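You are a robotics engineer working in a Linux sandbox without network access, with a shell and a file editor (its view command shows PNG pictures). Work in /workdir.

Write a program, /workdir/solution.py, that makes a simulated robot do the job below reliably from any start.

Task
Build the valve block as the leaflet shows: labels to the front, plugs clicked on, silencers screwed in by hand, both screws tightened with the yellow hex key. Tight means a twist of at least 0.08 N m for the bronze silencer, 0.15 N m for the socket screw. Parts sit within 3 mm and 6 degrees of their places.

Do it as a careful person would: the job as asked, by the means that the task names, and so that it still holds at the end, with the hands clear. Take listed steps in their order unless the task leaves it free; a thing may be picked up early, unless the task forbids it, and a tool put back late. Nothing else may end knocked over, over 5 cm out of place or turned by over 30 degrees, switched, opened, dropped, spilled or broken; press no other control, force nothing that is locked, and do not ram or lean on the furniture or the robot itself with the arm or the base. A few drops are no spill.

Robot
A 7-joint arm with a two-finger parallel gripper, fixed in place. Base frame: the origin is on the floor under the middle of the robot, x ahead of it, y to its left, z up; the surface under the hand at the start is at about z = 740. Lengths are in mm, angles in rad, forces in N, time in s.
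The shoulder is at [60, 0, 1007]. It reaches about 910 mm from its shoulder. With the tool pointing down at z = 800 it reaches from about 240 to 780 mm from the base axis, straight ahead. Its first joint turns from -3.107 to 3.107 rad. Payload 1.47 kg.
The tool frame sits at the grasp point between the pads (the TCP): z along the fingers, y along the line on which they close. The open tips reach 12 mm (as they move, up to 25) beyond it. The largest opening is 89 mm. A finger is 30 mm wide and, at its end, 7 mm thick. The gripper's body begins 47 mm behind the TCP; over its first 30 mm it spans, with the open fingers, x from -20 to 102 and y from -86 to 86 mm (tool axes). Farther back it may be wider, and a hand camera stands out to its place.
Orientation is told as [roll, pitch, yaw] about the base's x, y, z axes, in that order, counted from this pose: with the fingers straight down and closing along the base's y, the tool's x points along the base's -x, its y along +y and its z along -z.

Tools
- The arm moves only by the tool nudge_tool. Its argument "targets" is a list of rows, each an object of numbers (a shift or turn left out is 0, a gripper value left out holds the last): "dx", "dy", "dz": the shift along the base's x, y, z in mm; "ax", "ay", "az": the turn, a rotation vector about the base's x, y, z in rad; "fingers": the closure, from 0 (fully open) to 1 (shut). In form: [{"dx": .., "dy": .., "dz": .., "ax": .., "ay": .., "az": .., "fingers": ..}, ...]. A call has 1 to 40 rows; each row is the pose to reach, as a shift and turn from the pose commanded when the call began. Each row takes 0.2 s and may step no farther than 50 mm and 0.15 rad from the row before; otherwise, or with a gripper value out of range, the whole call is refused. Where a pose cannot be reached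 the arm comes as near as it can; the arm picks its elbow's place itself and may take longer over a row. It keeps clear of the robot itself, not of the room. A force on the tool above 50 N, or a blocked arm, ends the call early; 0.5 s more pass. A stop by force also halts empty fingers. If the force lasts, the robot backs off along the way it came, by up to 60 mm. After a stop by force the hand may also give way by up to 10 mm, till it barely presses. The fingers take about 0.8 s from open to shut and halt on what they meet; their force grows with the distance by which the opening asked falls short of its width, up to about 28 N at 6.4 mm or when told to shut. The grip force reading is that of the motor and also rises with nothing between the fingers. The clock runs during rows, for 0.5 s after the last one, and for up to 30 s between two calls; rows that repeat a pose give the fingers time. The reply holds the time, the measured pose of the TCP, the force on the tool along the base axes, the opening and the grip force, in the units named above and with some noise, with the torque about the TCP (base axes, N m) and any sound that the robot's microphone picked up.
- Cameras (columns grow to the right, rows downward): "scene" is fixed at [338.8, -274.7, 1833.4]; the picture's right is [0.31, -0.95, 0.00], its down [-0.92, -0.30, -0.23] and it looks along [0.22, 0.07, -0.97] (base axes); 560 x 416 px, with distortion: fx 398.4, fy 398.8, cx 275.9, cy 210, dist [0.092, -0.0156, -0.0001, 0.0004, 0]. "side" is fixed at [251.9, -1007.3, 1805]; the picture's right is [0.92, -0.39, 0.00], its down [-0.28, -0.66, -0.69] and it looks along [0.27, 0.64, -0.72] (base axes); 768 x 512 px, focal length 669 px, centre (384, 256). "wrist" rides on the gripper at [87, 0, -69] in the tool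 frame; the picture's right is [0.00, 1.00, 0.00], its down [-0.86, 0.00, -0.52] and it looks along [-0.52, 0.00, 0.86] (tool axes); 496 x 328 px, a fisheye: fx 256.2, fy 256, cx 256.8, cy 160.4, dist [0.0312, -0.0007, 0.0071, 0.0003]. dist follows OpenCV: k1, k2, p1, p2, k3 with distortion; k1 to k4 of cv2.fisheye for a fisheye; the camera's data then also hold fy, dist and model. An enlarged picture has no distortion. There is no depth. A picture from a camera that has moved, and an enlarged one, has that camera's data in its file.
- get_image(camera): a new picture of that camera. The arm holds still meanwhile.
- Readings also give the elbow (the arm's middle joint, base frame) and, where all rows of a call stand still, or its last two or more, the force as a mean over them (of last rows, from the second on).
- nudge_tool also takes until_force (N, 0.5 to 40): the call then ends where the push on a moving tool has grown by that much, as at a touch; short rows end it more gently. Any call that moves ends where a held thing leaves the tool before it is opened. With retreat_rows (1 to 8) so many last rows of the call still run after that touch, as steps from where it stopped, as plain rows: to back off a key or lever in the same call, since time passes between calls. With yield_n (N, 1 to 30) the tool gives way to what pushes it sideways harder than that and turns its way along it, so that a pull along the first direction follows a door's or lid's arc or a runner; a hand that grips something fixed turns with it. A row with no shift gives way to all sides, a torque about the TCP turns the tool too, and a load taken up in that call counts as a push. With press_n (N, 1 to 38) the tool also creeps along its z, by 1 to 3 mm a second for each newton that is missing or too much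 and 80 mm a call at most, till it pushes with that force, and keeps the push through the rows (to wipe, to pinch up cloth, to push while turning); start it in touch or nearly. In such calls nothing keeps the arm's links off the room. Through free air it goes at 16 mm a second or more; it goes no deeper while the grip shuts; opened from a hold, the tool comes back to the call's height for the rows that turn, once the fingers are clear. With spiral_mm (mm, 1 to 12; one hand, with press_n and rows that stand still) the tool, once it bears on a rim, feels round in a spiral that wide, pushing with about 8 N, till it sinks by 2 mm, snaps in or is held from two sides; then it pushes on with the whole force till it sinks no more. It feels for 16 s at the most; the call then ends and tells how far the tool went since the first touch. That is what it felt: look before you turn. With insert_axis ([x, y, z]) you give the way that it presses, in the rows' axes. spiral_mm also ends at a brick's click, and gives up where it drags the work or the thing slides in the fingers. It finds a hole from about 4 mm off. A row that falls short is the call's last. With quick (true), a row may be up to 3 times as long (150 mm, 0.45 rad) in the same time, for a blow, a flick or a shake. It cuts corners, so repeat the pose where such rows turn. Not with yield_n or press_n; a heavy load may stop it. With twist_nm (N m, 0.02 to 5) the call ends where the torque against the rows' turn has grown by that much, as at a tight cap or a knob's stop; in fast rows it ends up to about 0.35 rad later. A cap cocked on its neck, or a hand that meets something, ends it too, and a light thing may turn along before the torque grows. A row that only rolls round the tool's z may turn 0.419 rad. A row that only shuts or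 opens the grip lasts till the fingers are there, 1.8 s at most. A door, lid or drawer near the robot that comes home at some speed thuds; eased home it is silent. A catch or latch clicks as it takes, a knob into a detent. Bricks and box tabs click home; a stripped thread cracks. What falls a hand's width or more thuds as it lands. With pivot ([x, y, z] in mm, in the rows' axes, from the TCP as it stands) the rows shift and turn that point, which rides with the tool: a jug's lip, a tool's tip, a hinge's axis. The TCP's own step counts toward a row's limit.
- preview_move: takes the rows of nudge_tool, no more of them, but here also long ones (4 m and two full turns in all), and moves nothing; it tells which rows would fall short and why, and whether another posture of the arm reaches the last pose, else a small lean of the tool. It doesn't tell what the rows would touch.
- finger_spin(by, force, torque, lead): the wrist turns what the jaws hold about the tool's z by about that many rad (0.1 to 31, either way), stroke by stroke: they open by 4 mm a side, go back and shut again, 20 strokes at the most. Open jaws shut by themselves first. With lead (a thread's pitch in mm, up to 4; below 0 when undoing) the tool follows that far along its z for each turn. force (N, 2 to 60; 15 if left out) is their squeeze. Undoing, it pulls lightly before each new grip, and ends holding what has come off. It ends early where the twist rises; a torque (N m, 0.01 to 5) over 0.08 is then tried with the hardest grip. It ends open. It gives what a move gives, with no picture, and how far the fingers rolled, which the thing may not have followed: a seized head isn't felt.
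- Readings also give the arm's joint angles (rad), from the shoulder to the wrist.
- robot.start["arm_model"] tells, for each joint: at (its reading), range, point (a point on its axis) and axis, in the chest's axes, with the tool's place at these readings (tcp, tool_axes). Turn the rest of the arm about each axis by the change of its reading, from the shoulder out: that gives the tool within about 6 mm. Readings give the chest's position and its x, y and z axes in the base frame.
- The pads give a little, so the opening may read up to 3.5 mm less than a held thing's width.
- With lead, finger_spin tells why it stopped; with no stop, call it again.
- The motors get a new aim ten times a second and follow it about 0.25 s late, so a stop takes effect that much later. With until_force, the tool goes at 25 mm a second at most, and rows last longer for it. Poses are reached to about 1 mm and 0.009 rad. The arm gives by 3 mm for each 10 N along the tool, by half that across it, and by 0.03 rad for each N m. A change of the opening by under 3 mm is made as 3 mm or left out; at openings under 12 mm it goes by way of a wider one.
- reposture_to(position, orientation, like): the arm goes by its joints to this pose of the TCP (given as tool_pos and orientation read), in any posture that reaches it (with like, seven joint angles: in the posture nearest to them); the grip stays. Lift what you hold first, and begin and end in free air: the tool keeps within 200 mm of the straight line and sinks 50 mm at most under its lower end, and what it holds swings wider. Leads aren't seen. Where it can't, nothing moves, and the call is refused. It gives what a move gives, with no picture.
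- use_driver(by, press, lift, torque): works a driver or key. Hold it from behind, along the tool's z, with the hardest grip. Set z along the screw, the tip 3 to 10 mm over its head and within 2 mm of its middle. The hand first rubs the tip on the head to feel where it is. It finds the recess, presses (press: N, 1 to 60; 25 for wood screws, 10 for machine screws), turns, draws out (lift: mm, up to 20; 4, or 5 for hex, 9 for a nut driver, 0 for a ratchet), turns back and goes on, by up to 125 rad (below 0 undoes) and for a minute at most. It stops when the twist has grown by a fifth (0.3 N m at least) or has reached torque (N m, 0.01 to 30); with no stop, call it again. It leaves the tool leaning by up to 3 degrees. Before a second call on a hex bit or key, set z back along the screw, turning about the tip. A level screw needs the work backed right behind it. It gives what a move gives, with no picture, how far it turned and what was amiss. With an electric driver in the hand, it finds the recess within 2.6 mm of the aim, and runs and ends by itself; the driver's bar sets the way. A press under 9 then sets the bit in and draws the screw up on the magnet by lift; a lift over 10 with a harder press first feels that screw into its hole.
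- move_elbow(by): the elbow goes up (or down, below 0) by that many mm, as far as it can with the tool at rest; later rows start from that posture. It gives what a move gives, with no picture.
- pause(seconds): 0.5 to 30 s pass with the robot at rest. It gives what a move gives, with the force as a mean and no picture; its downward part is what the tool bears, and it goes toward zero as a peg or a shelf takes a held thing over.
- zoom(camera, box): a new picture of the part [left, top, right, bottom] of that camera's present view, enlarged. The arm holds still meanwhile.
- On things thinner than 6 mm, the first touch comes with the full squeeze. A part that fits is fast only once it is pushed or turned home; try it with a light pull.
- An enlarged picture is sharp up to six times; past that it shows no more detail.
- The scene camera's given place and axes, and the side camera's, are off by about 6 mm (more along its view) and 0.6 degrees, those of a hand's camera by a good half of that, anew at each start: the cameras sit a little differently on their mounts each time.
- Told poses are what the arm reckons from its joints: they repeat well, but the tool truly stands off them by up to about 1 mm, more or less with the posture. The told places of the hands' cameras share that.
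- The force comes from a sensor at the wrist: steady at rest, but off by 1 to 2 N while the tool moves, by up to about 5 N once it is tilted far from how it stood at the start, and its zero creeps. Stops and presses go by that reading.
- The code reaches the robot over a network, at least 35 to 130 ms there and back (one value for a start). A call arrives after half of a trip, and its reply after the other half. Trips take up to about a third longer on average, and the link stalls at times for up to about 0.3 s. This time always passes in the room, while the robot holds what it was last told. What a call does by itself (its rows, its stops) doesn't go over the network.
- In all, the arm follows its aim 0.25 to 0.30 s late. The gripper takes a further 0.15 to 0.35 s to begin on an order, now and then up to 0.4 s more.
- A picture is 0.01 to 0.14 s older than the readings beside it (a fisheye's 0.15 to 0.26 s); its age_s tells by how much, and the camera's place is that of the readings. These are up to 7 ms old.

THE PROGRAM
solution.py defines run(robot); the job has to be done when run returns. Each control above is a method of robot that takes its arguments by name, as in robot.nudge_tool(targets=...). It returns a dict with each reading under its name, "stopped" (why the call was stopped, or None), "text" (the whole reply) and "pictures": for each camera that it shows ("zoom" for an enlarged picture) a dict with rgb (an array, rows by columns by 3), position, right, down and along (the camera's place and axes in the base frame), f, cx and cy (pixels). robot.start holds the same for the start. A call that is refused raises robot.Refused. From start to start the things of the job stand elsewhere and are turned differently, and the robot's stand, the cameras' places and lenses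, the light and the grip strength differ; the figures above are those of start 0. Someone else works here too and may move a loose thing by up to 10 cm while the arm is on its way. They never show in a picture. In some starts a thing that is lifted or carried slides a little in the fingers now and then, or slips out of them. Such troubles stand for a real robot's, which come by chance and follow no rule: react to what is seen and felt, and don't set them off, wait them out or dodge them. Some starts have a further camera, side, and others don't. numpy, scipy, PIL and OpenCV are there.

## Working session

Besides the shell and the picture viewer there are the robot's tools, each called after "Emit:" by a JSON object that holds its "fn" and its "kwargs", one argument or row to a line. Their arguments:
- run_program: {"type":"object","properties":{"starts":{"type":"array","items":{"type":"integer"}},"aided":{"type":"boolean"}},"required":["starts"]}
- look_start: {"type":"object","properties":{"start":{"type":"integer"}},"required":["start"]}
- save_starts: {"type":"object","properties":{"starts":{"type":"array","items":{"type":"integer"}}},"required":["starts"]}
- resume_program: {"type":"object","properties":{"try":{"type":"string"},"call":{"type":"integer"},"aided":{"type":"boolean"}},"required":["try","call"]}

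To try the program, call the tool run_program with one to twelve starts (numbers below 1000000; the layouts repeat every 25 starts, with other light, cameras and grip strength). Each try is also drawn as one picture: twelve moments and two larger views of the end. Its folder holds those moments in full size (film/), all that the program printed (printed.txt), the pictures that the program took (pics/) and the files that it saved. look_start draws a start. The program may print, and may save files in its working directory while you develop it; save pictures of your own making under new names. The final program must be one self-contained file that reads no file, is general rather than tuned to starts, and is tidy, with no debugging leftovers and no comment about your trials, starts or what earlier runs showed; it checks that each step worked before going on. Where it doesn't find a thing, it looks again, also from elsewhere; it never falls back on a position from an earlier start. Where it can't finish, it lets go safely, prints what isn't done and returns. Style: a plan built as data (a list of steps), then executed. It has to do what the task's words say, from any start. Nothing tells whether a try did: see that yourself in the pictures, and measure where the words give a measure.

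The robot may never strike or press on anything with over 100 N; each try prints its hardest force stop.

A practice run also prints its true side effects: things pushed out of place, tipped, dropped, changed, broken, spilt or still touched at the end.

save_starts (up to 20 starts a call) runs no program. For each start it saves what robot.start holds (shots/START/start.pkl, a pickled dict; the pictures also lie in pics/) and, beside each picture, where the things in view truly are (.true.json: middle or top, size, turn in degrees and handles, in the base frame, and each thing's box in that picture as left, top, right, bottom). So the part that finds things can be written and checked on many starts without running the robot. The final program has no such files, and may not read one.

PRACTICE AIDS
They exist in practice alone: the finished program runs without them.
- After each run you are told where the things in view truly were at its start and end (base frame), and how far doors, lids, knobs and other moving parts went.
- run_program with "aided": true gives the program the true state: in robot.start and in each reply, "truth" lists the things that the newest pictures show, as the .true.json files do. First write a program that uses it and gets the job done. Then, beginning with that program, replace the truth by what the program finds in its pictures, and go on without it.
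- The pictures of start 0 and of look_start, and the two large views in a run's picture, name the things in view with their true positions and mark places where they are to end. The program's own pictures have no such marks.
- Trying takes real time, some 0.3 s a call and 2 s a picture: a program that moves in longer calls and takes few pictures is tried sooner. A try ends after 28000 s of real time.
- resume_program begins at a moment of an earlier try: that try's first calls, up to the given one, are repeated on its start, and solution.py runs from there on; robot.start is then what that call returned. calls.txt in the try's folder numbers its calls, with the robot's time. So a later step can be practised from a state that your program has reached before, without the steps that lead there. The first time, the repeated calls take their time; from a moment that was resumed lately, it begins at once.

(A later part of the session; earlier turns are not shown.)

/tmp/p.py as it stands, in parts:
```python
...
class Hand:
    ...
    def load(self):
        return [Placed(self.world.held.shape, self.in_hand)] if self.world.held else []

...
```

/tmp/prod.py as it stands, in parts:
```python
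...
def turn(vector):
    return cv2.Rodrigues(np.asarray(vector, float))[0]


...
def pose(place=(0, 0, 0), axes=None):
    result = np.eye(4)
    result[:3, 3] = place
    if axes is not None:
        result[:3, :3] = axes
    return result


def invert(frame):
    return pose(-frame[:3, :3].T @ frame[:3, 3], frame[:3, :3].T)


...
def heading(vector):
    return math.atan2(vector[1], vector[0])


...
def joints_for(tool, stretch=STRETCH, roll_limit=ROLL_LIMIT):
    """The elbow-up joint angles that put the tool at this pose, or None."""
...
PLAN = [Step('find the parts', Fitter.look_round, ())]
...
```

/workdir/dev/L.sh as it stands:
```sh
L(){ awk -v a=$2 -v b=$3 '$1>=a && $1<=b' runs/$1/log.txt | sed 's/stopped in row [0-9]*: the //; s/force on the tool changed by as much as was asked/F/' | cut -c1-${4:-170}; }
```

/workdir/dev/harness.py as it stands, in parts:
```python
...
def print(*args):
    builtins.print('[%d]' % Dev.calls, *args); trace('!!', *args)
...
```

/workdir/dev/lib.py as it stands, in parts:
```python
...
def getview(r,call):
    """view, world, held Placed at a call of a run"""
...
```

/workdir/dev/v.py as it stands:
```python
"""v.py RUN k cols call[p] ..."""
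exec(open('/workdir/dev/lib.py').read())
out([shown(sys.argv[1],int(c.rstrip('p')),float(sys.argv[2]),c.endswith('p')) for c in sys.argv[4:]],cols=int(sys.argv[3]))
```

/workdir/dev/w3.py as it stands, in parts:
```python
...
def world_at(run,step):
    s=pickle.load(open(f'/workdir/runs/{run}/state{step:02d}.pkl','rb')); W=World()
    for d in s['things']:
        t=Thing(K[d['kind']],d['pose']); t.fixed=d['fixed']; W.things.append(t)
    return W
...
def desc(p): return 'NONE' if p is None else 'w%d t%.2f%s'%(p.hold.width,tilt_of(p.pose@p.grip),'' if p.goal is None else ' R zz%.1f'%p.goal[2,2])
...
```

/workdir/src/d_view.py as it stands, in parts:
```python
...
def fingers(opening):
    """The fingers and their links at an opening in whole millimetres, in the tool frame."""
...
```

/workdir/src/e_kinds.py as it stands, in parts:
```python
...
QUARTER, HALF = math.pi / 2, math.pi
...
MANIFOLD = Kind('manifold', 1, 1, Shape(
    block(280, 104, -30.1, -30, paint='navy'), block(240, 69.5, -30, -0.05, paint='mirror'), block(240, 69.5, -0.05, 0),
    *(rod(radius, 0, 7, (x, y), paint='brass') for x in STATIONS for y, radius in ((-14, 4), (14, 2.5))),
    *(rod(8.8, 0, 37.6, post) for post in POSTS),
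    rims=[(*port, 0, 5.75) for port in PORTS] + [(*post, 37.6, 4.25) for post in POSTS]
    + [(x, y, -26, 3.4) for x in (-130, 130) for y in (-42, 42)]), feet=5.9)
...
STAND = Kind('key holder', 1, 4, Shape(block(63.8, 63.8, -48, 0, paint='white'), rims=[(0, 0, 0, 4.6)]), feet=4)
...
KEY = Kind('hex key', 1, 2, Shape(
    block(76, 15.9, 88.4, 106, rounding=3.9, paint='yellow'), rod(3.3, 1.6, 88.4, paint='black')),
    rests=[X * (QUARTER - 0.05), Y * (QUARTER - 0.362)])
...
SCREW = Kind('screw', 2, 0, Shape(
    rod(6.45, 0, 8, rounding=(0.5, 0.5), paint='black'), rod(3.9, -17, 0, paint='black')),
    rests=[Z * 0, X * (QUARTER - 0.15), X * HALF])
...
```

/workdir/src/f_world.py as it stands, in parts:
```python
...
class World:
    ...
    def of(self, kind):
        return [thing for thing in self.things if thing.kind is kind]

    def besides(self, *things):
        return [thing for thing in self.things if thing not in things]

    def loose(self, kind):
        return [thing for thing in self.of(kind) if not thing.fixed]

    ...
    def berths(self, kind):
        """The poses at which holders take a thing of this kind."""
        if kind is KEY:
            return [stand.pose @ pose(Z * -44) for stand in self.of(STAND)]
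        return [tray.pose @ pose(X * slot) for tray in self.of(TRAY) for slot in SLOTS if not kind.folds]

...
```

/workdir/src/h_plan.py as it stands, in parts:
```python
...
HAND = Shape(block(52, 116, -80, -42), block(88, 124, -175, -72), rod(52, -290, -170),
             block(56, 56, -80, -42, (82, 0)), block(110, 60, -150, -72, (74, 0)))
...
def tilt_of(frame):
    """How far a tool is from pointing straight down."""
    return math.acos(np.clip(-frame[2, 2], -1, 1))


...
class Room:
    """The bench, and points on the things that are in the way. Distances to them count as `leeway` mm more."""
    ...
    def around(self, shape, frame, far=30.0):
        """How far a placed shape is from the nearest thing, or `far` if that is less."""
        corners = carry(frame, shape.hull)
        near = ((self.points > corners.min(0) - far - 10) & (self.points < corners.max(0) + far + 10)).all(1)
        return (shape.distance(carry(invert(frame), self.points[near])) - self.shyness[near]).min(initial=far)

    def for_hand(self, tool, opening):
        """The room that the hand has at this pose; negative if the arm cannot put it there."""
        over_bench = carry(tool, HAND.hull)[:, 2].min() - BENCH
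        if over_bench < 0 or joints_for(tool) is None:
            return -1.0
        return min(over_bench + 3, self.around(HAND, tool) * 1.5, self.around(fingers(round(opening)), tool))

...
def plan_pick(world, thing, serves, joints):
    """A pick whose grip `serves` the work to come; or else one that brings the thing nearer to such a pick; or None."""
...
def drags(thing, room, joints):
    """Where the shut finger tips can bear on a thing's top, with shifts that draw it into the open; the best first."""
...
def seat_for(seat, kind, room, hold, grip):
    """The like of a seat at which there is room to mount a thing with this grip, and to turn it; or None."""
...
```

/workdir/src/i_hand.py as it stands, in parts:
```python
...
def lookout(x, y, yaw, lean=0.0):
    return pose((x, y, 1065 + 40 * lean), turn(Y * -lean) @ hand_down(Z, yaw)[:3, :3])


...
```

View /workdir/view/a.png

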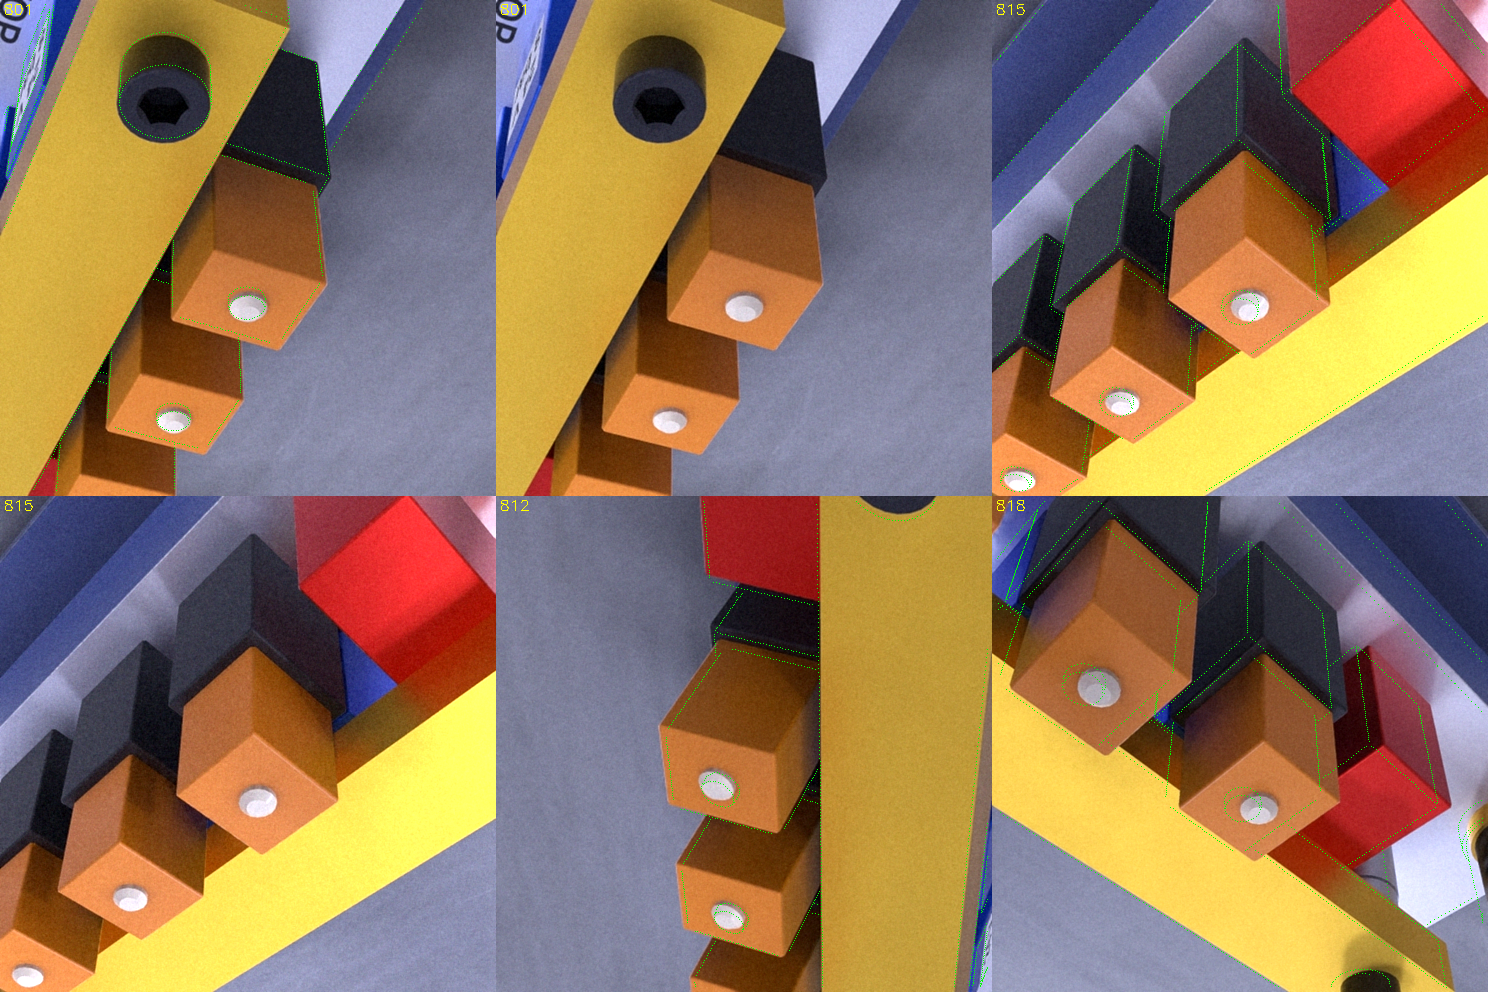

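```bash
cd /workdir; . dev/L.sh; cat runs/039_start209/printed.txt; L 039_start209 595 640 210 | grep -v " base \| over "; echo ....;  L 039_start209 985 1140 210 | grep -v " base \| over \| wind "
```

```text
[247] put the blanking block on station 4: the blanking block slipped out of the fingers
[606] tighten the right screw with the key: the hex key slipped out of the fingers
[1002] tighten the right screw with the key: the hex key has slid in the fingers
[1134] put the key back: no sure way to pick the hex key was found
[1207] put the key back: no sure way to pick the hex key was found
[1279] put the key back: no sure way to pick the hex key was found
[1328] put the key back: no hex key is to be seen
[1412] put the key back: no sure way to pick the hex key was found
[1418] put the key back: the hex key is not where it was
[1510] put the key back: no hex key is to be seen
[1553] put the key back: no hex key is to be seen
[1596] put the key back: no hex key is to be seen
[1639] put the key back: no hex key is to be seen
[1641] Not done from step 22 put the key back
 597 1145.3 tip -0.350 -20.893
 597 1145.3 held 0 [-4.44  0.48  0.09][ 0.001  0.046 -0.   ] P(a2629 s0.82 p0.79 e0.18 m-19) P(a2629 s0.82 p0.79 e0.18 m-19)
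 600 1150.3 tap [0. 0. 0.] [ 0.68  0.19 -3.71] [-0.2 -0.3 -0.4]
 601 1157.0 wind 2.739 0.001 [ 0.2 -0.2 -0.4] torque grew by the amount asked
 602 1158.0 wind 2.819 0.074 [-6.2 -0.6 -0.4] None
 603 1159.1 wind 2.899 0.081 [-6.9 -0.1  1.1] None
 604 1160.1 wind 2.979 0.079 [-7.7  0.5  1.1] None
 605 1161.3 >> heard: thud
 605 1161.3 >> held thing left the tool
 606 1162.3 !! tighten the right screw with the key: the hex key slipped out of the fingers
 609 1167.4 noticed hex key <[798.6  41.3 743.5] yaw -0.76 zz 0.05> P(a1484 s0.78 p0.96 e0.70 m232)
 611 1173.4 examined hex key <[797.6  42.7 743.8] yaw -0.75 zz 0.05> P(a1036 s0.51 p0.83 e0.81 m226) [(3, 0), (136, 162)]
 611 1173.4 pick hex key <[797.6  42.6 744. ] yaw -0.75 zz 0.04> 7 <[ 0.  22.7 66.1] yaw 1.57 zz -0.26> <[657.2 329.7 743.3] yaw -0.39 zz 0.05>
 614 1181.5 before closing P(a809 s0.45 p0.84 e0.74 m168) 0.383
 618 1190.4 held 0 [-0.06  0.27  3.81][ 0.     0.063 -0.001] P(a584 s0.33 p0.90 e0.68 m125) P(a584 s0.33 p0.90 e0.68 m125)
 625 1201.9 examined hex key <[657.2 330.  743.6] yaw -0.39 zz 0.05> P(a2038 s1.00 p1.00 e0.91 m495) [(3, 0)]
 625 1201.9 pick hex key <[657.2 330.  743.9] yaw -0.39 zz 0.04> 76 <[ 0.  16.4 96.4] yaw 1.57 zz -0.71> None
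 628 1206.5 before closing P(a2077 s1.00 p0.99 e0.96 m538) 0.512
 635 1218.2 tip 0.045 123.626
 635 1218.2 held 0 [-0.81  0.01  0.05][-0.002  0.008  0.001] P(a1496 s0.72 p0.94 e0.98 m408) P(a1496 s0.72 p0.94 e0.98 m408)
 638 1223.2 rim -0.074 F
....
 990 1693.0 tip -0.005 117.918
 990 1693.0 held 0 [-6.9  -0.28  0.19][-0.001  0.071 -0.006] P(a1930 s0.93 p0.93 e0.85 m374) P(a1930 s0.93 p0.93 e0.85 m374)
 993 1697.2 tap [0. 0. 0.] [ 0.01 -0.21  4.48] [0.4 0.  0.5]
1001 1707.3 tip -0.090 115.090
1001 1707.3 held 0 [-3.75  0.05 -0.28][-0.001  0.039 -0.003] P(a1897 s0.91 p0.95 e0.71 m321) P(a1897 s0.91 p0.95 e0.71 m321)
1002 1708.6 !! tighten the right screw with the key: the hex key has slid in the fingers
1005 1713.4 held 0 [ 0.38 -0.04 -3.13][-0.003 -0.033 -0.002] P(a1952 s0.94 p0.93 e0.82 m399) P(a1952 s0.94 p0.93 e0.82 m399)
1011 1721.1 examined hex key <[ 370.9 -115.9  743.5] yaw 1.97 zz 0.05> P(a2039 s1.00 p0.95 e0.96 m513) [(5, 0), (283, 191)]
1011 1721.1 pick hex key <[ 370.8 -115.9  743.7] yaw 1.96 zz 0.04> 76 <[ 0.  16.4 96.4] yaw 1.57 zz -0.71> None
1014 1725.8 before closing P(a2077 s1.00 p0.93 e0.94 m500) 0.696
1021 1737.2 tip 0.050 118.464
1021 1737.2 held 0 [-1.3   0.31  0.07][0.    0.013 0.003] P(a1499 s0.72 p0.94 e0.96 m398) P(a1499 s0.72 p0.94 e0.96 m398)
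1025 1743.5 rim 0.042 F
1028 1745.5 tip -0.010 126.019
1028 1745.5 held 0 [ 0.14 -0.04  0.  ][ 0.    -0.001  0.002] P(a1960 s0.94 p0.96 e0.95 m442) P(a1960 s0.94 p0.96 e0.95 m442)
1030 1748.6 tap [0. 0. 0.] [-0.01  0.02  4.75] [ 0.2 -0.1  0.7]
1036 1756.1 tip -0.005 68.500
1036 1756.1 held 0 [-0.14 -0.    0.  ][0.    0.001 0.   ] P(a1499 s0.72 p0.95 e0.95 m392) P(a1499 s0.72 p0.95 e0.95 m392)
1038 1760.1 tap [0. 0. 0.] [ 0.12 -0.04  7.21] [ 0.3 -0.3  0.5]
1041 1762.2 tip 0.000 119.601
1041 1762.2 held 0 [0.87 0.02 0.  ][ 0.    -0.009  0.   ] P(a1929 s0.93 p0.97 e0.92 m468) P(a1929 s0.93 p0.97 e0.92 m468)
1044 1766.2 tap [-0.9  0.   0. ] [-0.21 -0.58  3.93] [ 0.6 -0.5  0.8]
1053 1775.3 measured screw [-0.45 -0.02  0.01] [0.04 0.03 0.02][-0.     0.     0.001] P(a173 s1.00 p0.75 e0.96 m78)
1053 1775.3 ==== step 22 put the key back cpu 117
1056 1780.2 held 0 [-0.03  0.08  0.49][-0.     0.005 -0.   ] P(a1930 s0.93 p0.93 e0.91 m464) P(a1930 s0.93 p0.93 e0.91 m464)
1063 1820.6 examined hex key <[ 369.7 -155.2  743.4] yaw 1.94 zz 0.05> P(a1883 s1.00 p0.97 e0.87 m446) [(0, 0)]
1063 1820.6 drag hex key <[ 369.7 -155.2  743.4] yaw 1.94 zz 0.05> <[ 460.3 -120.2  780.8] yaw -1.83 zz -1.00> [ 24.75 -24.75   0.  ]
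1071 1865.8 examined hex key <[ 392.1 -178.5  743.7] yaw 1.95 zz 0.04> P(a2620 s1.00 p0.94 e0.94 m532) [(13, 0), (348, 191)]
1071 1865.8 drag hex key <[ 392.  -178.6  744. ] yaw 1.95 zz 0.04> <[ 482.2 -142.5  780.2] yaw -0.26 zz -1.00> [35.  0.  0.]
1079 1911.3 examined hex key <[ 428.  -181.9  744.2] yaw 1.98 zz 0.03> P(a1916 s1.00 p0.93 e0.88 m438) [(43, 1)]
1079 1911.3 drag hex key <[ 428.  -181.9  744.4] yaw 1.98 zz 0.03> <[ 517.1 -143.   780.4] yaw -2.88 zz -1.00> [-32.34 -13.39   0.  ]
1088 1958.1 examined hex key <[ 395.3 -191.   744.9] yaw 1.96 zz 0.02> P(a1949 s1.00 p0.95 e0.71 m318) [(107, 2)]
1088 1958.1 drag hex key <[ 395.3 -191.1  745.2] yaw 1.96 zz 0.02> <[ 485.4 -154.6  779.6] yaw -0.79 zz -1.00> [32.34 13.39  0.  ]
1096 2002.8 examined hex key <[ 428.1 -182.3  745.4] yaw 1.97 zz 0.02> P(a1920 s1.00 p0.93 e0.79 m373) [(120, 2)]
1096 2002.8 drag hex key <[ 428.1 -182.2  745.6] yaw 1.97 zz 0.01> <[ 517.8 -144.8  779.5] yaw 1.05 zz -1.00> [-32.34 -13.39   0.  ]
1104 2048.6 examined hex key <[ 397.3 -192.5  745.6] yaw 1.96 zz 0.02> P(a1857 s1.00 p0.98 e0.89 m457) [(17, 3)]
1104 2048.6 drag hex key <[ 397.3 -192.5  745.6] yaw 1.96 zz 0.02> <[ 487.4 -156.1  779.7] yaw -1.83 zz -1.00> [32.34 13.39  0.  ]
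1112 2093.4 examined hex key <[ 428.  -181.3  745.7] yaw 1.96 zz 0.01> P(a2603 s1.00 p0.94 e0.99 m561) [(41, 2), (379, 192)]
1112 2093.4 drag hex key <[ 428.  -181.3  745.9] yaw 1.96 zz 0.01> <[ 518.  -144.6  779.4] yaw -0.26 zz -1.00> [-32.34 -13.39   0.  ]
1120 2138.9 examined hex key <[ 398.7 -196.1  745.9] yaw 1.97 zz 0.01> P(a1911 s1.00 p0.92 e0.92 m468) [(79, 3)]
1120 2138.9 drag hex key <[ 398.6 -196.2  745.9] yaw 1.97 zz 0.01> <[ 488.1 -158.2  779.7] yaw -2.88 zz -1.00> [32.34 13.39  0.  ]
1129 2185.4 examined hex key <[ 427.9 -183.9  746.1] yaw 1.99 zz 0.01> P(a1952 s1.00 p0.96 e0.81 m392) [(159, 2)]
1129 2185.4 drag hex key <[ 427.9 -183.9  746.3] yaw 1.99 zz 0.01> <[ 516.6 -144.1  779.5] yaw -0.79 zz -1.00> [-32.34 -13.39   0.  ]
1134 2225.9 !! put the key back: no sure way to pick the hex key was found
1137 2258.5 examined hex key <[ 399.  -198.4  746.2] yaw 2.01 zz 0.01> P(a1907 s1.00 p0.96 e0.87 m441) [(21, 3)]
1137 2258.5 drag hex key <[ 399.3 -198.3  746.1] yaw 2.01 zz 0.01> <[ 487.4 -157.2  779.6] yaw -1.57 zz -1.00> [32.34 13.39  0.  ]
```

```bash
cd /workdir; . dev/L.sh; cat runs/039_start210/printed.txt; L 039_start210 555 700 210 | grep -v " base \| over " | head -70; tail -3 runs/039_start210/log.txt; for s in 202 206 211 225 203 204 207 208 218 217 210 209; do echo $s $(grep "==== step" runs/039_start$s/log.txt | tail -1 | cut -c1-80) $(stat -c '%y' runs/039_start$s/state00.pkl runs/039_start$s/log.txt | cut -c12-19); done
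```

```text
[217] put a valve on station 3: the valve slipped out of the fingers
[273] put the blanking block on station 4: there is no clear way for the hand
[344] put a plug on valve 2: the plug slipped out of the fingers
[439] lay the clamp bar on its posts: the clamp bar slipped out of the fingers
[569] start the right screw in its post: the screw slipped out of the fingers
[576] start the right screw in its post: the screw is not where it was
[604] start the right screw in its post: there is no way to get at the screw
[606] start the right screw in its post: there is no way to get at the screw
[608] start the right screw in its post: there is no way to get at the screw
[635] start the right screw in its post: the screw is not where it was
[650] start the right screw in its post: the screw is not where it was
[677] start the right screw in its post: there is no way to get at the screw
[688] start the right screw in its post: there is no way to get at the screw
[694] start the right screw in its post: there is no way to get at the screw
[696] Not done from step 18 start the right screw in its post
 555 1083.9 wind 2.984 -0.030 [0.1 0.5 0.3] None
 560 1091.9 measured screw [-0.19 -0.16 -0.  ] [-0.04 -0.02  1.06][-0.    -0.     0.005] P(a181 s1.00 p0.86 e0.98 m85)
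 560 1091.9 ==== step 18 start the right screw in its post cpu 134
 563 1096.0 examined screw <[ 533.9 -447.8  766.1] yaw 0.60 zz 1.00> P(a179 s1.00 p0.92 e0.97 m87) [(1, 0), (1, 0), (1, 0)]
 563 1096.0 pick screw <[ 534.  -447.8  766.1] yaw -0.38 zz 1.00> 13 <[ 0.  0. 27.] yaw 1.57 zz -1.00> None
 566 1101.0 before closing P(a181 s1.00 p0.78 e0.94 m77) 0.230
 568 1103.6 >> held thing left the tool
 569 1104.6 !! start the right screw in its post: the screw slipped out of the fingers
 571 1106.3 noticed screw <[ 493.5 -300.5  746.3] yaw 1.88 zz 0.15> P(a192 s0.77 p0.82 e0.51 m14)
 576 1124.6 !! start the right screw in its post: the screw is not where it was
 597 1157.8 noticed screw <[ 643.2 -467.1  746.3] yaw 1.49 zz 0.15> P(a242 s1.00 p0.96 e0.89 m127)
 600 1173.6 examined screw <[ 642.6 -467.   746.3] yaw 1.47 zz 0.15> P(a74 s1.00 p0.78 e0.90 m39) [(0, 0), (7, 1), (25, 28)]
 602 1184.7 examined screw <[ 642.4 -467.1  746.3] yaw 1.48 zz 0.15> P(a50 s1.00 p0.76 e0.86 m25) [(0, 0), (0, 0), (32, 28), (32, 32)]
 604 1196.5 examined screw <[ 642.4 -467.2  746.3] yaw 1.48 zz 0.15> P(a52 s1.00 p0.75 e0.89 m27) [(0, 0), (2, 0), (45, 32)]
 604 1196.5 !! start the right screw in its post: there is no way to get at the screw
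 606 1219.0 examined screw <[ 642.4 -467.2  746.3] yaw 1.49 zz 0.15> P(a52 s1.00 p0.74 e0.87 m26) [(2, 1), (6, 1), (43, 28), (54, 32)]
 606 1219.0 !! start the right screw in its post: there is no way to get at the screw
 608 1240.9 examined screw <[ 642.4 -467.1  746.3] yaw 1.49 zz 0.15> P(a49 s1.00 p0.78 e0.89 m27) [(1, 0), (1, 0), (37, 32)]
 608 1240.9 !! start the right screw in its post: there is no way to get at the screw
 629 1279.5 noticed screw <[ 554.1 -410.2  746.3] yaw 0.11 zz 0.15> P(a169 s1.00 p0.80 e0.92 m71)
 635 1309.4 !! start the right screw in its post: the screw is not where it was
 644 1324.9 noticed screw <[684.7 -30.7 752.3] yaw 3.07 zz 0.15> P(a67 s1.00 p0.63 e0.76 m30)
 650 1350.5 !! start the right screw in its post: the screw is not where it was
 674 1389.6 noticed screw <[ 682.4 -201.2  752.3] yaw -0.24 zz 0.15> P(a47 s1.00 p0.71 e0.75 m20)
 677 1411.8 examined screw <[ 655.7 -230.   776.1] yaw 1.40 zz 0.53> P(a3 s0.78 p0.96 e0.72 m-12) []
 677 1411.8 !! start the right screw in its post: there is no way to get at the screw
 681 1450.8 examined screw <[ 657.1 -229.5  793. ] yaw -2.68 zz 1.00> P(a30 s1.00 p0.77 e0.74 m15) []
 688 1463.4 examined screw <[ 677.1 -229.6  753.8] yaw -0.04 zz -0.23> P(a0 s1.00 p1.00 e0.72 m-18) []
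 688 1463.4 !! start the right screw in its post: there is no way to get at the screw
 694 1485.3 examined screw <[ 660.2 -228.3  793. ] yaw -0.45 zz 1.00> P(a70 s1.00 p0.81 e0.71 m21) [(3, 0)]
 694 1485.3 !! start the right screw in its post: there is no way to get at the screw
 696 1518.5 !! Not done from step 18 start the right screw in its post
 694 1485.3 examined screw <[ 660.2 -228.3  793. ] yaw -0.45 zz 1.00> P(a70 s1.00 p0.81 e0.71 m21) [(3, 0)]
 694 1485.3 !! start the right screw in its post: there is no way to get at the screw
 696 1518.5 !! Not done from step 18 start the right screw in its post
202 703 1288.8 ==== step 23 check the finished block cpu 100 15:16:22 15:50:37
206 683 1235.4 ==== step 23 check the finished block cpu 104 15:17:15 15:50:12
211 668 1189.3 ==== step 23 check the finished block cpu 104 15:16:44 15:48:43
225 693 1266.8 ==== step 23 check the finished block cpu 109 15:16:49 15:50:37
203 807 1457.0 ==== step 23 check the finished block cpu 123 15:17:15 15:55:17
204 672 1227.6 ==== step 23 check the finished block cpu 114 15:16:23 15:48:48
207 660 1229.5 ==== step 23 check the finished block cpu 96 15:17:19 15:49:13
208 688 1338.1 ==== step 23 check the finished block cpu 108 15:16:49 15:51:51
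218 674 1326.0 ==== step 23 check the finished block cpu 120 15:16:24 15:50:49
217 796 1420.0 ==== step 23 check the finished block cpu 146 15:16:49 15:56:45
210 560 1091.9 ==== step 18 start the right screw in its post cpu 134 15:16:24 15:54:45
209 1053 1775.3 ==== step 22 put the key back cpu 117 15:17:21 19:43:18
```

```bash
cd /workdir; . dev/L.sh; grep -n "noticed key holder\|pick hex key" runs/039_start209/log.txt | cut -c1-220; L 039_start209 1140 1700 210 | grep -v " base \| over \| wind " | grep -v "examined" | tail -42; cat dev/w3.py
```

```text
4:  14   16.2 noticed key holder <[ 722.4 -224.1  792.1] yaw 2.86 zz 1.00> P(a5916 s1.00 p0.95 e0.94 m1052)
20:  26   35.2 noticed key holder <[ 722.4 -219.   792. ] yaw 1.29 zz 1.00> P(a5915 s1.00 p0.95 e0.94 m1046)
274: 503  990.6 pick hex key <[ 724.6 -220.3  747.9] yaw -1.85 zz 1.00> 76 <[  0.   -0.7 104.7] yaw 1.57 zz -1.00> None
349: 611 1173.4 pick hex key <[797.6  42.6 744. ] yaw -0.75 zz 0.04> 7 <[ 0.  22.7 66.1] yaw 1.57 zz -0.26> <[657.2 329.7 743.3] yaw -0.39 zz 0.05>
353: 625 1201.9 pick hex key <[657.2 330.  743.9] yaw -0.39 zz 0.04> 76 <[ 0.  16.4 96.4] yaw 1.57 zz -0.71> None
561:1011 1721.1 pick hex key <[ 370.8 -115.9  743.7] yaw 1.96 zz 0.04> 76 <[ 0.  16.4 96.4] yaw 1.57 zz -0.71> None
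1145 2303.4 drag hex key <[ 430.3 -188.9  746.4] yaw 2.02 zz 0.01> <[ 517.8 -146.6  779.4] yaw 1.05 zz -1.00> [-32.34 -13.39   0.  ]
1154 2350.8 drag hex key <[ 401.1 -200.8  746.5] yaw 2.02 zz 0.01> <[ 488.5 -158.2  779.5] yaw -2.62 zz -1.00> [24.75 24.75  0.  ]
1162 2396.1 drag hex key <[ 423.7 -176.8  746.6] yaw 2.02 zz 0.01> <[ 511.3 -134.7  779.6] yaw -0.26 zz -1.00> [-24.75 -24.75   0.  ]
1170 2440.4 drag hex key <[ 402.6 -202.8  746.9] yaw 2.02 zz 0.00> <[ 490.1 -160.4  779.6] yaw 1.57 zz -1.00> [24.75 24.75  0.  ]
1178 2486.4 drag hex key <[ 425.6 -176.   743.3] yaw 2.00 zz 0.05> <[ 513.9 -135.7  781.3] yaw -1.57 zz -1.00> [-24.75 -24.75   0.  ]
1186 2531.7 drag hex key <[ 404.4 -204.   743.8] yaw 2.03 zz 0.04> <[ 491.3 -160.6  780.9] yaw 0.79 zz -1.00> [24.75 24.75  0.  ]
1194 2578.2 drag hex key <[ 429.2 -180.3  743.4] yaw 2.04 zz 0.05> <[ 515.8 -136.3  780.7] yaw -2.88 zz -1.00> [-24.75 -24.75   0.  ]
1202 2623.7 drag hex key <[ 405.7 -204.2  749.1] yaw 2.03 zz 0.00> <[ 493.  -161.5  782.3] yaw -0.26 zz -1.00> [24.75 24.75  0.  ]
1207 2664.5 !! put the key back: no sure way to pick the hex key was found
1210 2698.9 drag hex key <[ 429.4 -179.1  749.1] yaw 2.02 zz 0.00> <[ 517.  -137.   781.7] yaw 2.09 zz -1.00> [-24.75 -24.75   0.  ]
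1218 2744.9 drag hex key <[ 406.2 -204.2  748.9] yaw 2.02 zz 0.00> <[ 493.8 -162.2  781.7] yaw -0.79 zz -1.00> [24.75 24.75  0.  ]
1226 2789.0 drag hex key <[ 432.3 -179.7  748.8] yaw 2.02 zz 0.00> <[ 519.9 -137.5  781.6] yaw -0.26 zz -1.00> [-32.34 -13.39   0.  ]
1234 2834.3 drag hex key <[ 400.6 -191.   743.3] yaw 2.01 zz 0.05> <[ 488.6 -149.9  780.7] yaw -1.83 zz -1.00> [-24.75 -24.75   0.  ]
1242 2879.0 drag hex key <[ 376.8 -216.3  743.9] yaw 2.01 zz 0.04> <[ 464.8 -175.1  780.5] yaw -0.00 zz -1.00> [-24.75 -24.75   0.  ]
1250 2923.7 drag hex key <[ 356.1 -242.2  744.6] yaw 2.03 zz 0.03> <[ 443.1 -199.1  780.4] yaw 2.09 zz -1.00> [-13.39 -32.34   0.  ]
1258 2969.4 drag hex key <[ 340.8 -271.5  745.4] yaw 2.01 zz 0.02> <[ 428.6 -229.9  779.6] yaw -0.79 zz -1.00> [ 13.39 -32.34   0.  ]
1266 3013.6 drag hex key <[ 354.7 -305.5  745.6] yaw 2.02 zz 0.01> <[ 442.3 -263.3  779.4] yaw 0.79 zz -1.00> [-13.39 -32.34   0.  ]
1274 3058.5 drag hex key <[ 341.3 -334.7  743.4] yaw 2.00 zz 0.05> <[ 429.6 -294.3  780.6] yaw -1.31 zz -1.00> [-13.39 -32.34   0.  ]
1279 3099.7 !! put the key back: no sure way to pick the hex key was found
1328 3168.7 !! put the key back: no hex key is to be seen
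1339 3183.0 noticed hex key <[ 329.5 -364.4  743.4] yaw 2.00 zz 0.05> P(a2322 s0.99 p0.90 e0.97 m499)
1342 3217.4 drag hex key <[ 329.4 -364.   743.3] yaw 1.99 zz 0.05> <[ 417.9 -324.   780.8] yaw -1.83 zz -1.00> [-24.75 -24.75   0.  ]
1350 3262.5 drag hex key <[ 306.7 -389.8  743.5] yaw 2.00 zz 0.04> <[ 394.9 -349.   780.3] yaw 0.26 zz -1.00> [-24.75 -24.75   0.  ]
1358 3308.5 drag hex key <[ 285.7 -415.9  743.8] yaw 2.03 zz 0.04> <[ 372.8 -372.9  780.5] yaw 3.14 zz -1.00> [-32.34 -13.39   0.  ]
1366 3353.5 drag hex key <[ 253.1 -428.4  748.4] yaw 2.01 zz 0.01> <[ 341.2 -387.3  781.8] yaw -1.05 zz -1.00> [-24.75 -24.75   0.  ]
1374 3398.5 drag hex key <[ 231.3 -451.3  748.5] yaw 2.01 zz 0.01> <[ 319.1 -409.5  781.5] yaw 1.31 zz -1.00> [-32.34 -13.39   0.  ]
1382 3444.7 drag hex key <[ 199.3 -464.   743.2] yaw 2.00 zz 0.05> <[ 287.7 -423.8  780.8] yaw -1.83 zz -1.00> [-32.34 -13.39   0.  ]
1390 3489.4 drag hex key <[ 168.  -479.   743.4] yaw 2.01 zz 0.04> <[ 255.9 -437.8  780.3] yaw -0.00 zz -1.00> [-32.34 -13.39   0.  ]
1398 3535.3 drag hex key <[ 138.7 -494.6  743.7] yaw 2.03 zz 0.04> <[ 225.8 -451.6  780.5] yaw -2.88 zz -1.00> [-32.34 -13.39   0.  ]
1406 3580.2 drag hex key <[ 105.8 -506.8  748.9] yaw 2.01 zz 0.00> <[ 194.  -465.8  781.9] yaw -1.05 zz -1.00> [-35.   0.   0.]
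1412 3622.0 >> heard: thud, thud
1412 3622.0 !! put the key back: no sure way to pick the hex key was found
1418 3660.8 !! put the key back: the hex key is not where it was
1510 3790.4 !! put the key back: no hex key is to be seen
1553 3848.6 !! put the key back: no hex key is to be seen
1596 3906.5 !! put the key back: no hex key is to be seen
1639 3967.6 !! put the key back: no hex key is to be seen
1641 3972.3 !! Not done from step 22 put the key back
"""w3.py kindname n seed: planner on random dropped poses"""
exec(open('/workdir/dev/lib.py').read())
def world_at(run,step):
    s=pickle.load(open(f'/workdir/runs/{run}/state{step:02d}.pkl','rb')); W=World()
    for d in s['things']:
        t=Thing(K[d['kind']],d['pose']); t.fixed=d['fixed']; W.things.append(t)
    return W
STEPS={'silencer':(1,3),'valve':(5,6,7),'blanking block':(8,),'plug':(9,11,13),'clamp bar':(15,),'screw':(16,18),'hex key':(20,)}
RUNS=['025_start100','025_start103','025_start104','025_start109','024_start10','022_start1','022_start2','022_start6']
def case(kind,rng):
    while True:
        run=rng.choice(RUNS); step=rng.choice(STEPS[kind.name])
        try: W=world_at(run,step)
        except FileNotFoundError: continue
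        th=W.loose(kind)[rng.integers(len(W.loose(kind)))]; M=W.of(MANIFOLD)[0].pose
        place=np.array(PLAN[step].details[1],float)+Z*4.2*(kind is KEY); seat=M@pose(place)
        p=th.middle+(seat[:3,3]-th.middle)*max(0,rng.uniform(-1,1))+np.r_[rng.normal(size=2)*(80 if not kind.folds else 35),0]
        i=rng.integers(len(kind.rests)); th.pose=kind.standing(turn(Z*rng.uniform(0,7))@kind.rests[i],p,BENCH)
        if not kind.folds and (i==0 or i==2 and rng.random()<0.6): continue
        if Room(W.besides(th)).around(kind.shape,th.pose)>1 and W.floor_at(p)==BENCH and (carry(invert(W.of(LEAFLET)[0].pose),p)[1]<0 or True): return run,step,W,th,seat,i
def desc(p): return 'NONE' if p is None else 'w%d t%.2f%s'%(p.hold.width,tilt_of(p.pose@p.grip),'' if p.goal is None else ' R zz%.1f'%p.goal[2,2])
if __name__=='__main__':
    kind=next(k for k in KINDS if k.name.startswith(sys.argv[1])); rng=np.random.default_rng(int(sys.argv[3])); q=joints_for(lookout(600,10,QUARTER)); only=set(map(int,sys.argv[4:]))
    for n in range(int(sys.argv[2])):
        run,step,W,th,seat,i=case(kind,rng); t0=time.time()
        if only and n not in only: continue
        serves=lambda h,g: seat_for(seat,kind,Room([t for t in W.things if t.fixed or t.kind is not kind]),h,g) is not None
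        p=plan_pick(W,th,serves,q); d=th.middle-SHOULDER
        print(n,run[4:],step,'rest',i,'r%d'%norm(d[:2]),'rel%.1f'%wrap(heading(th.pose[:,2])-heading(d)),'room%d'%Room(W.besides(th)).around(kind.shape,th.pose,60),desc(p),'%.0fs'%(time.time()-t0),flush=True)
```

```bash
cd /workdir; python3 dev/v.py 039_start210 0.8 4 571 574 576 597 600 602 604 604p; cat src/c_kin.py
```

```text
# ---------------------------------------------------------------- the arm's geometry

BENCH = 740.0
SHOULDER = np.array([60.0, 0.0, 1007.0])
UPPER_ARM, FOREARM = (293.0, 52.5), (342.5, -77.5)      # along each link and across it
WRIST_ACROSS, WRIST_ALONG = 76.0, 246.8                 # from the wrist joint to the TCP
STRETCH = 643.0                                         # farthest the wrist joint is sent from the shoulder
ROLL_LIMIT = 2.9                                        # of the last joint, with room to spare
HAND_DOWN = np.diag([-1.0, 1.0, -1.0])


def joints_for(tool, stretch=STRETCH, roll_limit=ROLL_LIMIT):
    """The elbow-up joint angles that put the tool at this pose, or None."""
    upper, fore = math.hypot(*UPPER_ARM), math.hypot(*FOREARM)
    along = tool[:3, 2]
    root = tool[:3, 3] - WRIST_ALONG * along - SHOULDER
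    forearm = np.array([root[0], root[1], 0.0])
    for _ in range(25):
        out = forearm - (forearm @ along) * along
        out /= norm(out) + 1e-9
        wrist = root - WRIST_ACROSS * out
        span = min(max(norm(wrist), 100.0), upper + fore - 1e-3)
        swing = heading(wrist)
        pitch = math.atan2(math.hypot(wrist[0], wrist[1]), wrist[2])
        lift = pitch - math.acos((upper ** 2 + span ** 2 - fore ** 2) / (2 * upper * span))
        drop = pitch + math.acos((fore ** 2 + span ** 2 - upper ** 2) / (2 * fore * span))
        lift, drop = lift - math.atan2(*UPPER_ARM[::-1]), drop - math.atan2(*FOREARM[::-1])
        before = forearm
        forearm = np.array([math.sin(drop) * math.cos(swing), math.sin(drop) * math.sin(swing), math.cos(drop)])
        if norm(forearm - before) < 1e-3:
            break
    else:
        return None
    bend = math.acos(np.clip(forearm @ along, -1, 1))
    if not 200 < norm(wrist) <= stretch or bend < 0.3:
        return None
    hinge, elbow = np.cross(out, along), np.array([-math.sin(swing), math.cos(swing), 0.0])
    forearm_roll = math.atan2(np.cross(elbow, hinge) @ forearm, elbow @ hinge)
    roll = math.atan2(np.cross(out, tool[:3, 0]) @ along, out @ tool[:3, 0])
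    if abs(roll) > roll_limit or abs(forearm_roll) > 1.9:
        return None
    return np.array([swing, lift, 0.0, drop - lift, forearm_roll, bend, roll])


def tool_at(joints):
    """The tool's pose at these joint angles."""
    frame = pose(SHOULDER)
    links = [(Z, (0, 0, 0)), (Y, (0, 0, 0)), (Z, (UPPER_ARM[1], 0, UPPER_ARM[0])),
             (Y, (FOREARM[1], 0, FOREARM[0])), (Z, (0, 0, 0)), (Y, (-WRIST_ACROSS, 0, WRIST_ALONG)), (Z, (0, 0, 0))]
    for (axis, reach), angle in zip(links, joints):
        frame = frame @ pose(axes=turn(axis * angle)) @ pose(reach)
    return frame @ pose(axes=turn(Z * math.pi))


def hand_down(place, yaw):
    return pose(place, turn(Z * yaw) @ HAND_DOWN)


def tip_depth(opening):
    """How far the finger tips reach beyond the TCP at this opening."""
    return math.sqrt(55 ** 2 - (opening / 2 - 9) ** 2) - 30
```

View /workdir/view/a.png

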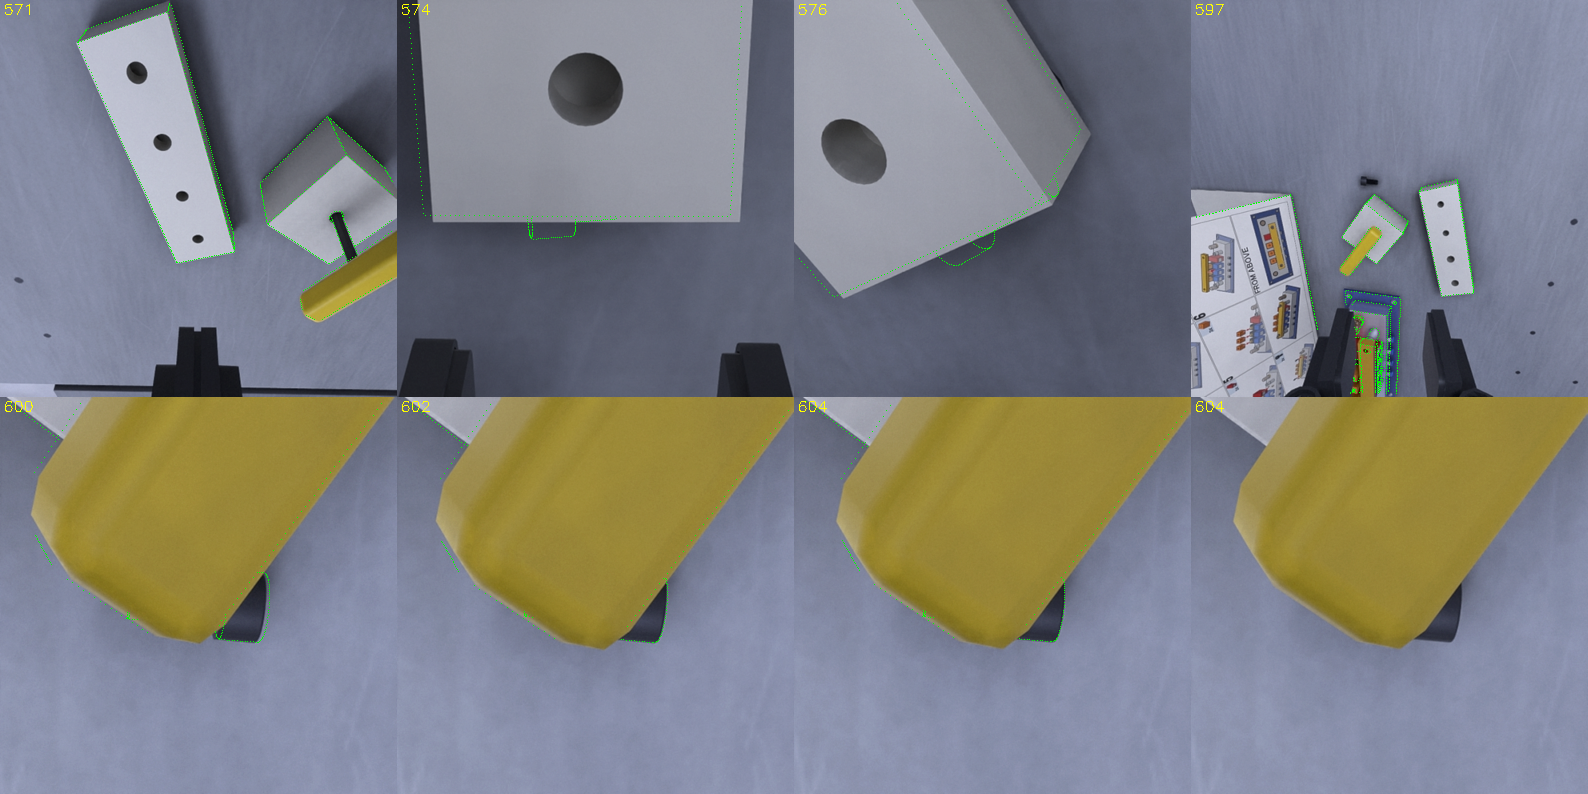

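```bash
cd /workdir; cat > dev/k9.py <<'E'
exec(open('/workdir/dev/w3.py').read().split("if __name__")[0])
s=pickle.load(open('/workdir/runs/039_start209/state22.pkl','rb')); W=world_at('039_start209',22)
print(s['rest'], s['hold'])
for t in W.things: print(t.kind.name,t.pose[:3,3].round(),round(heading(t.pose[:,0]),2))
grip=invert(s['rest']['in_hand']); print(grip.round(2))
room=Room(W.things); berth=W.berths(KEY)[0]
for a in (0,HALF):
  for d in (0,-.2,.2,-.4,.4):
    seat=pose(berth[:3,3],turn(Z*(a+d))@s['rest']['key_axes']); tool=seat@grip
    print(round(a,1),d,'tool',tool[:3,3].round(),'z',tool[:3,2].round(2),'x',tool[:3,0].round(2),'j',None if joints_for(tool) is None else joints_for(tool).round(2),None if joints_for(tool,roll_limit=4) is None else joints_for(tool,roll_limit=4).round(2),'room',round(room.for_hand(tool,84),1),round(room.around(HAND,tool),1),round(room.around(fingers(84),tool),1))
E
python3 dev/k9.py
```

```text
{'in_hand': array([[ 0.00269085,  0.66599889, -0.74593831, 61.88349368],
       [ 0.99999426, -0.00525311, -0.00115323,  0.2903462 ],
       [-0.00424376, -0.74591953, -0.6659861 , 78.14988138],
       [ 0.        ,  0.        ,  0.        ,  1.        ]]), 'key_axes': array([[-0.27138989,  0.96246949,  0.        ],
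       [-0.96246949, -0.27138989,  0.        ],
       [ 0.        ,  0.        ,  1.        ]])} 0
manifold [640. -30. 776.] -1.57
leaflet [807.  71. 742.] -1.71
parts holder [ 573. -310.  766.] 2.18
key holder [ 725. -220.  792.] 1.29
silencer [658.  72. 776.] -1.57
silencer [ 658. -132.  776.] -1.57
valve [640.  18. 776.] -1.57
valve [640. -14. 776.] -1.57
valve [640. -46. 776.] -1.57
blanking block [640. -78. 776.] -1.57
plug [654.  18. 810.] -1.57
plug [654. -14. 810.] -1.57
plug [654. -46. 810.] -1.57
clamp bar [628. -30. 810.] -1.57
screw [628.  48. 824.] -1.57
screw [ 628. -108.  824.] -1.57
[[ 0.    1.   -0.   -0.13]
 [ 0.67 -0.01 -0.75 17.08]
 [-0.75 -0.   -0.67 98.21]
 [ 0.    0.    0.    1.  ]]
0 0 tool [ 741. -225.  846.] z [-0.72  0.21 -0.67] x [ 0.64 -0.18 -0.75] j None None room -1.0 30.0 12.5
0 -0.2 tool [ 740. -228.  846.] z [-0.66  0.34 -0.67] x [ 0.59 -0.31 -0.75] j None None room -1.0 30.0 16.2
0 0.2 tool [ 742. -222.  846.] z [-0.74  0.06 -0.67] x [ 0.66 -0.05 -0.75] j None None room -1.0 9.2 27.2
0 -0.4 tool [ 738. -231.  846.] z [-0.58  0.47 -0.67] x [ 0.52 -0.42 -0.75] j None None room -1.0 30.0 25.8
0 0.4 tool [ 742. -218.  846.] z [-0.74 -0.09 -0.67] x [ 0.66  0.08 -0.75] j None None room -1.0 -10.0 30.0
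3.1 0 tool [ 708. -216.  846.] z [ 0.72 -0.21 -0.67] x [-0.64  0.18 -0.75] j None None room -1.0 19.1 30.0
3.1 -0.2 tool [ 709. -213.  846.] z [ 0.66 -0.34 -0.67] x [-0.59  0.31 -0.75] j None None room -1.0 6.8 30.0
3.1 0.2 tool [ 708. -219.  846.] z [ 0.74 -0.06 -0.67] x [-0.66  0.05 -0.75] j None None room -1.0 30.0 30.0
3.1 -0.4 tool [ 711. -210.  846.] z [ 0.58 -0.47 -0.67] x [-0.52  0.42 -0.75] j None None room -1.0 0.0 30.0
3.1 0.4 tool [ 708. -223.  846.] z [ 0.74  0.09 -0.67] x [-0.66 -0.08 -0.75] j [-0.35  0.6   0.    1.77  1.59  0.34  1.22] [-0.35  0.6   0.    1.77  1.59  0.34  1.22] room 30.0 30.0 30.0
```

```bash
cd /workdir; cp -r src dev/bak/src039; cat > dev/k10.py <<'E'
exec(open('/workdir/dev/w3.py').read().split("if __name__")[0])
v,W,held=getview('039_start210',606)
th=W.loose(SCREW)[0]; print(th.pose.round(1)); M=W.of(MANIFOLD)[0].pose; seat=M@pose(np.array(PLAN[18].details[1],float)); q=joints_for(lookout(600,10,QUARTER))
for t in W.things: print(t.kind.name,t.pose[:3,3].round(),round(heading(t.pose[:,0]),2),t.fixed)
serves=lambda h,g: seat_for(seat,SCREW,Room([t for t in W.things if t.fixed or t.kind is not SCREW]),h,g) is not None
for drop in ((),(KEY,),(KEY,STAND)):
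    W.things=[t for t in W.things if t.kind not in drop]; t0=time.time()
    p=plan_pick(W,th,serves,q); print([k.name for k in drop],desc(p),round(time.time()-t0)); t0=time.time()
    d=next(drags(th,Room(W.besides(th)),q),None); print('   drag',d and (d[1].round(),round(tilt_of(d[0]),2)),round(time.time()-t0))
E
python3 dev/k10.py
```

```text
[[   0.1   -0.2    1.   642.4]
 [   1.     0.    -0.1 -467.2]
 [   0.     1.     0.2  746.3]
 [   0.     0.     0.     1. ]]
manifold [ 640. -130.  776.] -1.58 True
leaflet [ 764. -228.  741.] -1.54 True
parts holder [ 517. -387.  766.] 1.85 False
key holder [ 625. -404.  792.] 0.94 False
hex key [ 625. -404.  748.] 0.94 False
silencer [659. -28. 776.] -1.58 True
silencer [ 657. -232.  776.] -1.58 True
valve [640. -82. 776.] -1.58 True
valve [ 640. -114.  776.] -1.58 True
valve [ 640. -146.  776.] -1.58 True
blanking block [ 640. -178.  776.] -1.58 True
plug [654. -82. 810.] -1.58 True
plug [ 654. -114.  810.] -1.58 True
plug [ 654. -146.  810.] -1.58 True
clamp bar [ 628. -130.  810.] -1.58 True
screw [629. -52. 825.] -1.58 True
screw [ 642. -467.  746.] 1.48 False
[] NONE 10
   drag None 0
['hex key'] w25 t0.25 R zz0.1 4
   drag None 0
['hex key', 'key holder'] w13 t0.24 R zz0.1 2
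   drag None 0
```

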